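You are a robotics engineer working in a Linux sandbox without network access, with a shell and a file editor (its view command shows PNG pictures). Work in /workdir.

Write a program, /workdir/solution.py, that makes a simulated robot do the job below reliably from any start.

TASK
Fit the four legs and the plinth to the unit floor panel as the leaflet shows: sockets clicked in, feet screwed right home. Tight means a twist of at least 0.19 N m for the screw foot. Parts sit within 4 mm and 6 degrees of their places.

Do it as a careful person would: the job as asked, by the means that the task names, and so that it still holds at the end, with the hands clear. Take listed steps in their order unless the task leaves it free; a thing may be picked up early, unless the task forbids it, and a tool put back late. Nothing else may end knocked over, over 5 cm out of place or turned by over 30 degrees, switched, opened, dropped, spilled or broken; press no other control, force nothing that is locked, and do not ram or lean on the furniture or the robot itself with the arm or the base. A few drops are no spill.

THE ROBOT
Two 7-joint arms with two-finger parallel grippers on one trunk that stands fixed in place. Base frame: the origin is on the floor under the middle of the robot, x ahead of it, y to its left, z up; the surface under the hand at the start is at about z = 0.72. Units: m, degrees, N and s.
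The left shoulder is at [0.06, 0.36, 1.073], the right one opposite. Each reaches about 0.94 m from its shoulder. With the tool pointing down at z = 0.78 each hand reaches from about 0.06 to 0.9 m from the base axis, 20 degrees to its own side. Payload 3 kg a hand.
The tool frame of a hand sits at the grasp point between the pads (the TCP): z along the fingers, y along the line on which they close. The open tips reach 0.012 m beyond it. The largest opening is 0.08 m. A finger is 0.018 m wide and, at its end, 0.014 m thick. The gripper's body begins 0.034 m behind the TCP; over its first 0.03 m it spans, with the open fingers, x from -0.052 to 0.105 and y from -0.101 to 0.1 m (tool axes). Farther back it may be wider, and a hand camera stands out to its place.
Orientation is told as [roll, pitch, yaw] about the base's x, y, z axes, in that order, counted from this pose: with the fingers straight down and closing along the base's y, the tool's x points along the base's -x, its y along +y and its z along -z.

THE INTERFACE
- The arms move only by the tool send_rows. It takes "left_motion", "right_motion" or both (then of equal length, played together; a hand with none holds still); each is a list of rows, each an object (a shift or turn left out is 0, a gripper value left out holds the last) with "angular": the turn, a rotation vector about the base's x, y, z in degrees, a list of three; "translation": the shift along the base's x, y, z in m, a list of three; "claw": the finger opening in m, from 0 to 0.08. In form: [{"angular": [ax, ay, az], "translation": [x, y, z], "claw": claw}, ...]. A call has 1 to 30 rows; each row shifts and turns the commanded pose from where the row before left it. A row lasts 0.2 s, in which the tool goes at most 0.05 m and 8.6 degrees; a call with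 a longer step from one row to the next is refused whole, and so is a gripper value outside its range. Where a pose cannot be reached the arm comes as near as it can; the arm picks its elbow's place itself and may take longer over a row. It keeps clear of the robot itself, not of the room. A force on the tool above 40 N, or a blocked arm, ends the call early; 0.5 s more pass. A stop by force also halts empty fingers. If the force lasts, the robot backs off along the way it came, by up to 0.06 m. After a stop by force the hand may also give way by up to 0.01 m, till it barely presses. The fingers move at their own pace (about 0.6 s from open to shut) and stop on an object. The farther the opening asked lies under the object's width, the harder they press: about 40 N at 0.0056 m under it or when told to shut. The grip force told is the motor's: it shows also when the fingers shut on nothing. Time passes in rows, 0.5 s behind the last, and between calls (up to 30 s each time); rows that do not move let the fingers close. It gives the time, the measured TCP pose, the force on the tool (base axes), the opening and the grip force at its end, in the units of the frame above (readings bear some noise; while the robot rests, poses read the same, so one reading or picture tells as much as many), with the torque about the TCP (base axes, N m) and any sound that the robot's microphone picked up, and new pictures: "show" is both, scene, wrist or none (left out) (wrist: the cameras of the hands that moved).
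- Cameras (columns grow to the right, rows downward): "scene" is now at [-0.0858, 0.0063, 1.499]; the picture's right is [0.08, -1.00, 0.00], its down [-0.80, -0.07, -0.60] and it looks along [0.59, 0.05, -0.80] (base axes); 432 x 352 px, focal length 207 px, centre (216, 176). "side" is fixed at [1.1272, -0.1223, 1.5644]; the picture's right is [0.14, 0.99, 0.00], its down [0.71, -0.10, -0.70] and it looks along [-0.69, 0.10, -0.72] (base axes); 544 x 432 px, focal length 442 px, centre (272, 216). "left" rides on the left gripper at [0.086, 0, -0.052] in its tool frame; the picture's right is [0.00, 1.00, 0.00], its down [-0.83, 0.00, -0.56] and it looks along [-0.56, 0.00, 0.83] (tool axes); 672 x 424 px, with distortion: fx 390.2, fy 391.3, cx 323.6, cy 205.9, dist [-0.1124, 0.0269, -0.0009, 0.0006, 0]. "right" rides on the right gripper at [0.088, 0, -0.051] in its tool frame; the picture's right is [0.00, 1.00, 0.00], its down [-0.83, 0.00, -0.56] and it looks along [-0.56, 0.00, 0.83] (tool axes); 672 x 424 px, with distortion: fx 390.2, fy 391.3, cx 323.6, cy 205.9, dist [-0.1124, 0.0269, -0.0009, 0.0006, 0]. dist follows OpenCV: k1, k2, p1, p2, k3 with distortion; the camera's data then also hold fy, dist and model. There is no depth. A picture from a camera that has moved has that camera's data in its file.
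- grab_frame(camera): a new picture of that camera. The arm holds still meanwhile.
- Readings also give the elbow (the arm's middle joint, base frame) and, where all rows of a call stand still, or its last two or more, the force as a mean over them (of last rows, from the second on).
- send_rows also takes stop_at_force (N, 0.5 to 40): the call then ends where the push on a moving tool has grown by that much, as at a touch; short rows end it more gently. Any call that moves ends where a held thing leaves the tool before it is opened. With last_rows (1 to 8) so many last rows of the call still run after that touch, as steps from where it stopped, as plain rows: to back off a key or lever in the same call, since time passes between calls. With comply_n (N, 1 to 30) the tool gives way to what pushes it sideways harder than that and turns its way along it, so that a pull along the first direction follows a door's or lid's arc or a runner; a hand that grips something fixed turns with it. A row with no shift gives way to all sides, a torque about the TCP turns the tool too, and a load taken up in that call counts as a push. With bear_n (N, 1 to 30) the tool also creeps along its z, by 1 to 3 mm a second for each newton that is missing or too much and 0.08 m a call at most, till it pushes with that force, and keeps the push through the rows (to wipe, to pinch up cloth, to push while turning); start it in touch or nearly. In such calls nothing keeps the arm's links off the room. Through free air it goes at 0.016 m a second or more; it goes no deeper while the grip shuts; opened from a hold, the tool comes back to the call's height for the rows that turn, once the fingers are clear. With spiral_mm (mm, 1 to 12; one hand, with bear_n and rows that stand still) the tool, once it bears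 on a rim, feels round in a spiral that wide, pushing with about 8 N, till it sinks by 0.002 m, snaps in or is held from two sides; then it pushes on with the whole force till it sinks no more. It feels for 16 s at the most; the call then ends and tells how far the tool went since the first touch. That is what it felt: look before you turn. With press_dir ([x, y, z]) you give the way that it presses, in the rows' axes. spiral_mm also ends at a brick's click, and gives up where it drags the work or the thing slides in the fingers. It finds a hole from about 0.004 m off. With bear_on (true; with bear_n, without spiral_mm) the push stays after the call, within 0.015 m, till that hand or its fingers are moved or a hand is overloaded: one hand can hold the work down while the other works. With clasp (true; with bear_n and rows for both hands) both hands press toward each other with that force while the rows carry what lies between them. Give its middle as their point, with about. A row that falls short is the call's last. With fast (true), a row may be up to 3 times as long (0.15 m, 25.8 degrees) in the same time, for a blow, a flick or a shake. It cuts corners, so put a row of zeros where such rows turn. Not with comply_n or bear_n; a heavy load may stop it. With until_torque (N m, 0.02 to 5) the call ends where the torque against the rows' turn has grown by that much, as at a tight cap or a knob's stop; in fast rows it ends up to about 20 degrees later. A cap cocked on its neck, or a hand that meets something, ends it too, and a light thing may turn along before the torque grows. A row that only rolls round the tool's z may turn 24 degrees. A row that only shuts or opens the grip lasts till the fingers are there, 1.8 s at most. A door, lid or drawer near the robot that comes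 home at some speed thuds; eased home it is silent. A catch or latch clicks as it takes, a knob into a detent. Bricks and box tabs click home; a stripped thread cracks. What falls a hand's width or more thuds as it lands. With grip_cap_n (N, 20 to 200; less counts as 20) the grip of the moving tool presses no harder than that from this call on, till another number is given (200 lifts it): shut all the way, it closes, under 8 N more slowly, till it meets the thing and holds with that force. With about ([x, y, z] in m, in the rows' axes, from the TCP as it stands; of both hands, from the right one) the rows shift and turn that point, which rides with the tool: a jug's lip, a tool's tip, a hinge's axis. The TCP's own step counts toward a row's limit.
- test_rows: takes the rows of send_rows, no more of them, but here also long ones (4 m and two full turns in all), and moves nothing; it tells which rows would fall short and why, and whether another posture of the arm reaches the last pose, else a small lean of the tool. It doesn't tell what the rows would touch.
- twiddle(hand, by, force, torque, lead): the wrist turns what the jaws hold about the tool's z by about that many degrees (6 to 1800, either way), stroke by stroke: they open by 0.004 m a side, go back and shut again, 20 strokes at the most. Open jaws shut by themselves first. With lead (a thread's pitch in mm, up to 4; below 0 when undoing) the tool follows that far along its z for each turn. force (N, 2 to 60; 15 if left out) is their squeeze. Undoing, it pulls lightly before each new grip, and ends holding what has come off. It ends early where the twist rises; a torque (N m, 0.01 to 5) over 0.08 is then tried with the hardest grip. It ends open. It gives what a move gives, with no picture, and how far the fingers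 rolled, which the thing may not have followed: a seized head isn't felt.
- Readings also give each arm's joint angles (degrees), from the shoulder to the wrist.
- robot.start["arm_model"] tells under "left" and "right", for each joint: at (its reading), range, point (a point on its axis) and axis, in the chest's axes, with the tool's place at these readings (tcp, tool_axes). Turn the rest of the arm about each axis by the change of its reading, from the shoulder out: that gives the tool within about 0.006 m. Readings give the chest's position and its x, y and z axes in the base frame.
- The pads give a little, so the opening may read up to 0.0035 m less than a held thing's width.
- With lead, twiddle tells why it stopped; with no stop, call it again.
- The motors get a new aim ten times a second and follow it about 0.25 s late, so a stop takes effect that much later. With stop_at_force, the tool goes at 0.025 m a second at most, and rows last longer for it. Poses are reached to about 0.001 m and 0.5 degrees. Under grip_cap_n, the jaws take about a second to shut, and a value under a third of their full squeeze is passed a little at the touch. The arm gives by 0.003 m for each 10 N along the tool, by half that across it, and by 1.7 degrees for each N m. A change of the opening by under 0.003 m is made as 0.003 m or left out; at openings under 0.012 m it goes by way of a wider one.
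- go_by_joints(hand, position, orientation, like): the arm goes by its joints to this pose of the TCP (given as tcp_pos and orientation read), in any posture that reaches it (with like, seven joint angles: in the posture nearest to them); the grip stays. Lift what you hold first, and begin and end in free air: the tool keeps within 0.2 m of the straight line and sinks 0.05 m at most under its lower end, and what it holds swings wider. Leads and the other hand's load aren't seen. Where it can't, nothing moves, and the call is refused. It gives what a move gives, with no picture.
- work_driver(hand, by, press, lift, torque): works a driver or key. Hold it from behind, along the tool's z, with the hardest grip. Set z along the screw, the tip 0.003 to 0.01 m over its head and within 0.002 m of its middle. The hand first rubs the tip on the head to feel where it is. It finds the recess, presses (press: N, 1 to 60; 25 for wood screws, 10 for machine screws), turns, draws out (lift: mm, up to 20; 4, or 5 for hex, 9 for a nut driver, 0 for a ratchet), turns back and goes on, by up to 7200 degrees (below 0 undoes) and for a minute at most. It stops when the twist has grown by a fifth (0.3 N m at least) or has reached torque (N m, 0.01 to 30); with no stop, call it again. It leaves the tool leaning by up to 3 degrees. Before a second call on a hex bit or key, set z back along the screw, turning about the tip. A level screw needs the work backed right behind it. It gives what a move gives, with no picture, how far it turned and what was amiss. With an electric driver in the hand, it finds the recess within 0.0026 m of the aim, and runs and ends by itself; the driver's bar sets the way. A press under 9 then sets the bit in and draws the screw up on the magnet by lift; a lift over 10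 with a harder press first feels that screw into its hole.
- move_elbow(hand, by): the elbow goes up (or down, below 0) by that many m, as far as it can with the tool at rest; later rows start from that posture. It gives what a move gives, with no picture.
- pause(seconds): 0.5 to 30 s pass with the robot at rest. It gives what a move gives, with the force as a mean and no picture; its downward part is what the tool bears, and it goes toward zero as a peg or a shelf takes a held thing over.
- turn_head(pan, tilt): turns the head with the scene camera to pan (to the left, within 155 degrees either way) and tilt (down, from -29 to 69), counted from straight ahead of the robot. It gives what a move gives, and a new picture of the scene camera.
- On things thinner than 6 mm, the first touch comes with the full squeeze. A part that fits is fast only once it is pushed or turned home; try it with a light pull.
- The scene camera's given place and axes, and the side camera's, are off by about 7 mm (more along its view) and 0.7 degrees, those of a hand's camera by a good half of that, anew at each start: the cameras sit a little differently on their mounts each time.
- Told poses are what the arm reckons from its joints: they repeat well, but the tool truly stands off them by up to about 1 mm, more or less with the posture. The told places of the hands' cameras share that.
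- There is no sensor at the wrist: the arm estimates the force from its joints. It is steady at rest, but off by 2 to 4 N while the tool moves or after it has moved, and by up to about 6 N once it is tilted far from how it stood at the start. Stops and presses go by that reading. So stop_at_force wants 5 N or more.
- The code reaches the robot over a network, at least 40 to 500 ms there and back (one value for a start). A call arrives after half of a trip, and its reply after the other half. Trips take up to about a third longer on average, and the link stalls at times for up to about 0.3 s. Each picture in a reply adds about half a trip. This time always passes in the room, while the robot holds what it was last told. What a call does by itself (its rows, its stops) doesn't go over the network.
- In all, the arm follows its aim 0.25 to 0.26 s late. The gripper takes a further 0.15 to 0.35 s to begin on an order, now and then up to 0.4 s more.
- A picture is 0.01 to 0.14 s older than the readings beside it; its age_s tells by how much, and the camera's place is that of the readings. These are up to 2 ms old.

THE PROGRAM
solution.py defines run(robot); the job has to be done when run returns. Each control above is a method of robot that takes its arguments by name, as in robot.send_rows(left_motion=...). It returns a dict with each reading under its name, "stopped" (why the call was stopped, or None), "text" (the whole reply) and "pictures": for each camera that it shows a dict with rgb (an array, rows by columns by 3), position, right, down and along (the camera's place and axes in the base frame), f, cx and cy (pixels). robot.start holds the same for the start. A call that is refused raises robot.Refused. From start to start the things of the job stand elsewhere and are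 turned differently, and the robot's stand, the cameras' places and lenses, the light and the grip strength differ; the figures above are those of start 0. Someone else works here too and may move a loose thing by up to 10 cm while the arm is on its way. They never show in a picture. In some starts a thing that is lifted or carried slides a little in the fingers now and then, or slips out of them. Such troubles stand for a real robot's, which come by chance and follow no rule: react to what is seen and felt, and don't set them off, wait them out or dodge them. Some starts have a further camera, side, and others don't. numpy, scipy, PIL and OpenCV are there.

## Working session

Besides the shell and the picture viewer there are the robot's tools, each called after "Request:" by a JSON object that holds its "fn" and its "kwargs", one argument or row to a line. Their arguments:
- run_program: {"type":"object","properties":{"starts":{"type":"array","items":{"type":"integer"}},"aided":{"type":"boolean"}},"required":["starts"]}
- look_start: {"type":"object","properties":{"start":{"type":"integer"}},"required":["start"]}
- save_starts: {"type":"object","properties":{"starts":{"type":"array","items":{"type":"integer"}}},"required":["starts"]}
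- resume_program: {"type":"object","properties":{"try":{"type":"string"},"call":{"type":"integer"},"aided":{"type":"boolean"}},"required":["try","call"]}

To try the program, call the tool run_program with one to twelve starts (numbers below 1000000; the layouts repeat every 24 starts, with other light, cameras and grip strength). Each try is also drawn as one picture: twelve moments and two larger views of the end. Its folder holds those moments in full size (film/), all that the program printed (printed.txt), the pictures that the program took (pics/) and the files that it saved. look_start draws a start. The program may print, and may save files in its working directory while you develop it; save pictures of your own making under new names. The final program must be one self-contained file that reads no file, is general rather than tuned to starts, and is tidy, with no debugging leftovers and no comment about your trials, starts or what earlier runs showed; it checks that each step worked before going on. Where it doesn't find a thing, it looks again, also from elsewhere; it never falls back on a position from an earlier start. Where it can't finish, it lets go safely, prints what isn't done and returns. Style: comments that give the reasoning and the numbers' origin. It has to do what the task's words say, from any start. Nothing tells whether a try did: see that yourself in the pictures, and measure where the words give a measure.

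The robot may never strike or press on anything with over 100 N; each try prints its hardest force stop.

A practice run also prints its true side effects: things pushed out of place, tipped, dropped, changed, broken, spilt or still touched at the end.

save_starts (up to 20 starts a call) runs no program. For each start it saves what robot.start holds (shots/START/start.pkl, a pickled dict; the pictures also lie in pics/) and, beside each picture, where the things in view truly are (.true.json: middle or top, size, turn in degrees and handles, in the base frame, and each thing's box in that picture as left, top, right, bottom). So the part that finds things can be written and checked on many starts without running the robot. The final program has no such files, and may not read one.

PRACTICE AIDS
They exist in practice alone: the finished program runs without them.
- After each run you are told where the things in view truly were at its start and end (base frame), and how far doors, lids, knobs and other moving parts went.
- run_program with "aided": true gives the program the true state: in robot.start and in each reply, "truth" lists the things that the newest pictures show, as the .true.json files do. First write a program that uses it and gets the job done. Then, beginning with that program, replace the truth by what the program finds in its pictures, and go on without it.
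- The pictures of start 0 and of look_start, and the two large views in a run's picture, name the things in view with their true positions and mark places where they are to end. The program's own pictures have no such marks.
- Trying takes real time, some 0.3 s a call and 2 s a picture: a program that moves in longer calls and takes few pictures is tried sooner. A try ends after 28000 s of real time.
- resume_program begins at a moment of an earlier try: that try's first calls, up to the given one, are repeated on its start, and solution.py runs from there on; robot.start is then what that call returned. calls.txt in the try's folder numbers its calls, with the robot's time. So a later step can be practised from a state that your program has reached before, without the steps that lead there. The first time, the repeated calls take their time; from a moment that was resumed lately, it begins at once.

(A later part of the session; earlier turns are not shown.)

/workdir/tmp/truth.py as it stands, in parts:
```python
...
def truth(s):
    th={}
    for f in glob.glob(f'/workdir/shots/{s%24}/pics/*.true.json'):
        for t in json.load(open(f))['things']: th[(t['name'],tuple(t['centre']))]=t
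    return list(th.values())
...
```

```bash
cd /workdir; cat runs/009_start0/printed.txt | cut -c1-260 | head -40; python3 - <<'E'
import sys; sys.path.insert(0,'tmp'); import truth as TR
for t in TR.truth(0)[:40]:
    if any(k in t['name'] for k in('panel','plinth board','leaf')) or t['name'].endswith(' 1'): print(t)
print([t['name'] for t in TR.truth(0)])
E
```

```text
at 6.3 [0.4882, 0.3316, 0.7678] [-0.2, -0.1, -89.7] F [-0.1, 0.9, 1.2] T [-0.13, 0.01, -0.05] w 0.0602 0.1 []
grip 8.3 [0.4877, 0.332, 0.7681] [0.0, -0.1, -89.7] F [-0.3, 1.2, 0.3] T [-0.12, 0.02, -0.05] w 0.04 40.2 []
lifted 9.9 [0.4871, 0.3324, 0.8995] [-0.2, 0.0, -89.7] F [0.7, 1.1, -0.4] T [0.04, 0.09, -0.05] w 0.04 39.9 []
over 16.1 [0.5546, -0.1184, 0.7868] [0.0, 0.0, -89.8] F [0.6, -0.1, -0.6] T [0.23, 0.11, 0.01] w 0.04 39.7 []
   truth [0.554, -0.118, 0.776] -90.0 0
touch 18.1 [0.5553, -0.118, 0.781] [0.0, 0.0, -89.9] F [1.2, 1.7, -3.3] T [-0.12, 0.03, -0.15] w 0.04 40.1 ["stopped in row 6 (left hand): the force on the tool changed by as much as was asked; the commanded pose now lies on the row's line, as far along as the
spiral 26.4 [0.5563, -0.1177, 0.7771] [-0.4, -0.3, -90.0] F [0.3, 0.1, -3.2] T [-0.04, -0.39, 0.09] w 0.04 40.1 ['the left tool went since the first touch: [0.0012, 0.0, -0.0036]', 'stopped in row 8 (left hand): it sank and bears again, or is held from two sid
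   truth [0.556, -0.118, 0.767] -90.0 0
bear30 28.8 [0.5563, -0.1182, 0.7731] [-0.3, -0.3, -90.1] F [-9.7, 9.7, 26.9] T [0.32, 0.25, 0.1] w 0.04 40.0 ['heard: snap']
pull 29.8 [0.5562, -0.1181, 0.773] [-0.3, -0.4, -90.1] F [0.1, -0.1, -0.2] T [0.07, -0.43, 0.15] w 0.04 39.7 ["stopped in row 2 (left hand): the force on the tool changed by as much as was asked; the commanded pose now lies on the row's line, as far along as t
ease 31.0 [0.5562, -0.1181, 0.773] [-0.3, -0.4, -90.1] F [-0.4, 0.8, 3.6] T [0.1, 0.02, 0.08] w 0.04 40.1 []
grip 32.4 [0.5562, -0.1181, 0.7729] [-0.3, -0.4, -90.0] F [1.2, -0.4, -1.0] T [0.11, 0.1, -0.03] w 0.0602 0.1 []
   truth [0.556, -0.118, 0.763] -90.0 0
at 38.5 [0.3781, 0.3318, 0.7662] [-0.1, 0.1, -90.2] F [1.9, 0.7, -0.1] T [0.14, 0.17, -0.05] w 0.0602 0.0 []
grip 40.2 [0.3781, 0.3319, 0.7663] [-0.1, 0.2, -90.2] F [2.3, 0.9, -0.6] T [0.12, 0.23, -0.04] w 0.04 39.8 []
lifted 41.8 [0.378, 0.3319, 0.8978] [-0.1, 0.2, -90.2] F [-0.1, -0.4, -2.3] T [0.13, 0.07, -0.08] w 0.04 40.5 []
over 46.5 [0.3918, -0.1183, 0.7851] [0.0, 0.2, -90.2] F [-0.7, 1.0, -1.8] T [0.11, -0.2, 0.13] w 0.04 40.1 []
   truth [0.392, -0.118, 0.776] -90.0 0
touch 48.5 [0.3919, -0.1182, 0.779] [0.0, 0.2, -90.1] F [1.5, 0.8, -2.0] T [0.04, 0.04, 0.08] w 0.04 39.7 ["stopped in row 6 (left hand): the force on the tool changed by as much as was asked; the commanded pose now lies on the row's line, as far along as the 
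spiral 61.3 [0.3909, -0.119, 0.772] [-0.7, 0.8, -90.1] F [-0.6, 3.7, 0.8] T [0.03, -0.38, 0.11] w 0.04 40.0 ['the left tool went since the first touch: [-0.001, -0.0007, -0.006]', 'heard: snap', 'stopped in row 8 (left hand): it sank and bears again, or is hel
   truth [0.391, -0.119, 0.763] -90.0 1
bear30 63.8 [0.3908, -0.1188, 0.7711] [-0.3, 0.2, -90.1] F [-7.8, 14.4, 31.6] T [-0.18, 0.28, -0.12] w 0.04 39.8 []
pull 64.7 [0.3908, -0.1186, 0.7711] [-0.3, 0.1, -90.1] F [2.1, 0.3, 0.0] T [0.16, 0.41, -0.04] w 0.04 39.8 ["stopped in row 1 (left hand): the force on the tool changed by as much as was asked; the commanded pose now lies on the row's line, as far along as the
ease 65.9 [0.3908, -0.1186, 0.7711] [-0.3, 0.1, -90.1] F [0.9, 1.5, 3.1] T [0.14, 0.17, 0.02] w 0.04 40.0 []
grip 67.0 [0.3903, -0.1192, 0.7703] [-0.1, 0.1, -90.1] F [-0.5, 0.8, 3.6] T [0.15, 0.06, 0.02] w 0.0598 0.1 []
   truth [0.391, -0.119, 0.763] -90.0 0
at 77.4 [0.5336, -0.2479, 0.8198] [0.0, 0.0, 0.0] F [0.6, 0.2, -0.5] T [-0.06, -0.16, -0.05] w 0.0499 0.2 []
grip 78.6 [0.5335, -0.2479, 0.8197] [0.0, 0.0, 0.0] F [0.5, 0.3, -0.6] T [-0.07, -0.17, -0.06] w 0.0269 39.8 []
lifted 80.0 [0.5329, -0.2483, 0.9296] [0.0, 0.0, 0.0] F [1.2, -0.1, -3.0] T [-0.01, 0.03, -0.09] w 0.0269 40.7 []
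over 82.4 [0.5552, -0.1183, 0.871] [0.0, 0.0, 0.0] F [0.9, 0.4, -1.1] T [-0.11, 0.13, -0.05] w 0.0269 40.1 []
   truth [0.555, -0.118, 0.842] -90.0 0
touch 85.5 [0.556, -0.1188, 0.8433] [0.0, 0.1, 0.0] F [1.1, 0.8, -1.1] T [-0.12, 0.15, -0.07] w 0.0269 40.2 ["stopped in row 10 (right hand): the force on the tool changed by as much as was asked; the commanded pose now lies on the row's line, as far along as 
spiral 102.5 [0.5538, -0.1182, 0.8429] [0.1, 0.2, -0.9] F [-1.0, -0.4, 8.2] T [0.03, 0.19, 0.04] w 0.0269 40.2 ['the right tool went since the first touch: [-0.0019, 0.0002, -0.0003]']
   truth [0.554, -0.118, 0.814] -91.0 1
bear30 104.9 [0.5554, -0.1179, 0.8426] [0.1, -0.3, -1.0] F [-3.9, -3.4, 29.2] T [-0.1, 0.21, 0.07] w 0.0269 40.1 []
pull 105.9 [0.5551, -0.1188, 0.8421] [0.1, -0.4, -1.0] F [2.2, 0.7, 2.0] T [0.01, 0.03, -0.02] w 0.0269 39.9 ["stopped in row 2 (right hand): the force on the tool changed by as much as was asked; the commanded pose now lies on the row's line, as far along as 
ease 107.1 [0.5549, -0.1189, 0.8421] [0.2, -0.5, -1.4] F [5.5, 0.9, 1.4] T [-0.07, -0.02, 0.07] w 0.0269 40.1 []
grip 108.9 [0.5548, -0.1188, 0.8421] [0.2, -0.5, -1.4] F [0.8, 0.5, 0.0] T [-0.1, 0.21, -0.02] w 0.0602 0.0 []
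   truth [0.555, -0.119, 0.814] -91.0 0
at 114.7 [0.457, -0.249, 0.8194] [0.0, 0.5, 0.2] F [1.9, 0.1, -1.1] T [-0.07, 0.11, -0.09] w 0.0499 0.0 []
{'name': 'plinth board', 'centre': [0.488, -0.401, 0.804], 'size': [0.027, 0.296, 0.138], 'yaw': -90.0, 'tilt': 0, 'foot_top_z': [0.735, 0.873]}
{'name': 'unit floor panel', 'centre': [0.473, 0.037, 0.744], 'size': [0.46, 0.264, 0.018], 'yaw': -90.0, 'tilt': 0, 'foot_top_z': [0.735, 0.753], 'box': [-26, -21, 598, 203]}
['leg tube', 'leg tube', 'leg tube', 'leg tube', 'plinth clip', 'plinth clip', 'plinth board', 'leg socket', 'screw foot', 'leg socket', 'screw foot', 'leg socket', 'screw foot', 'leg socket', 'screw foot', 'unit floor panel']
```

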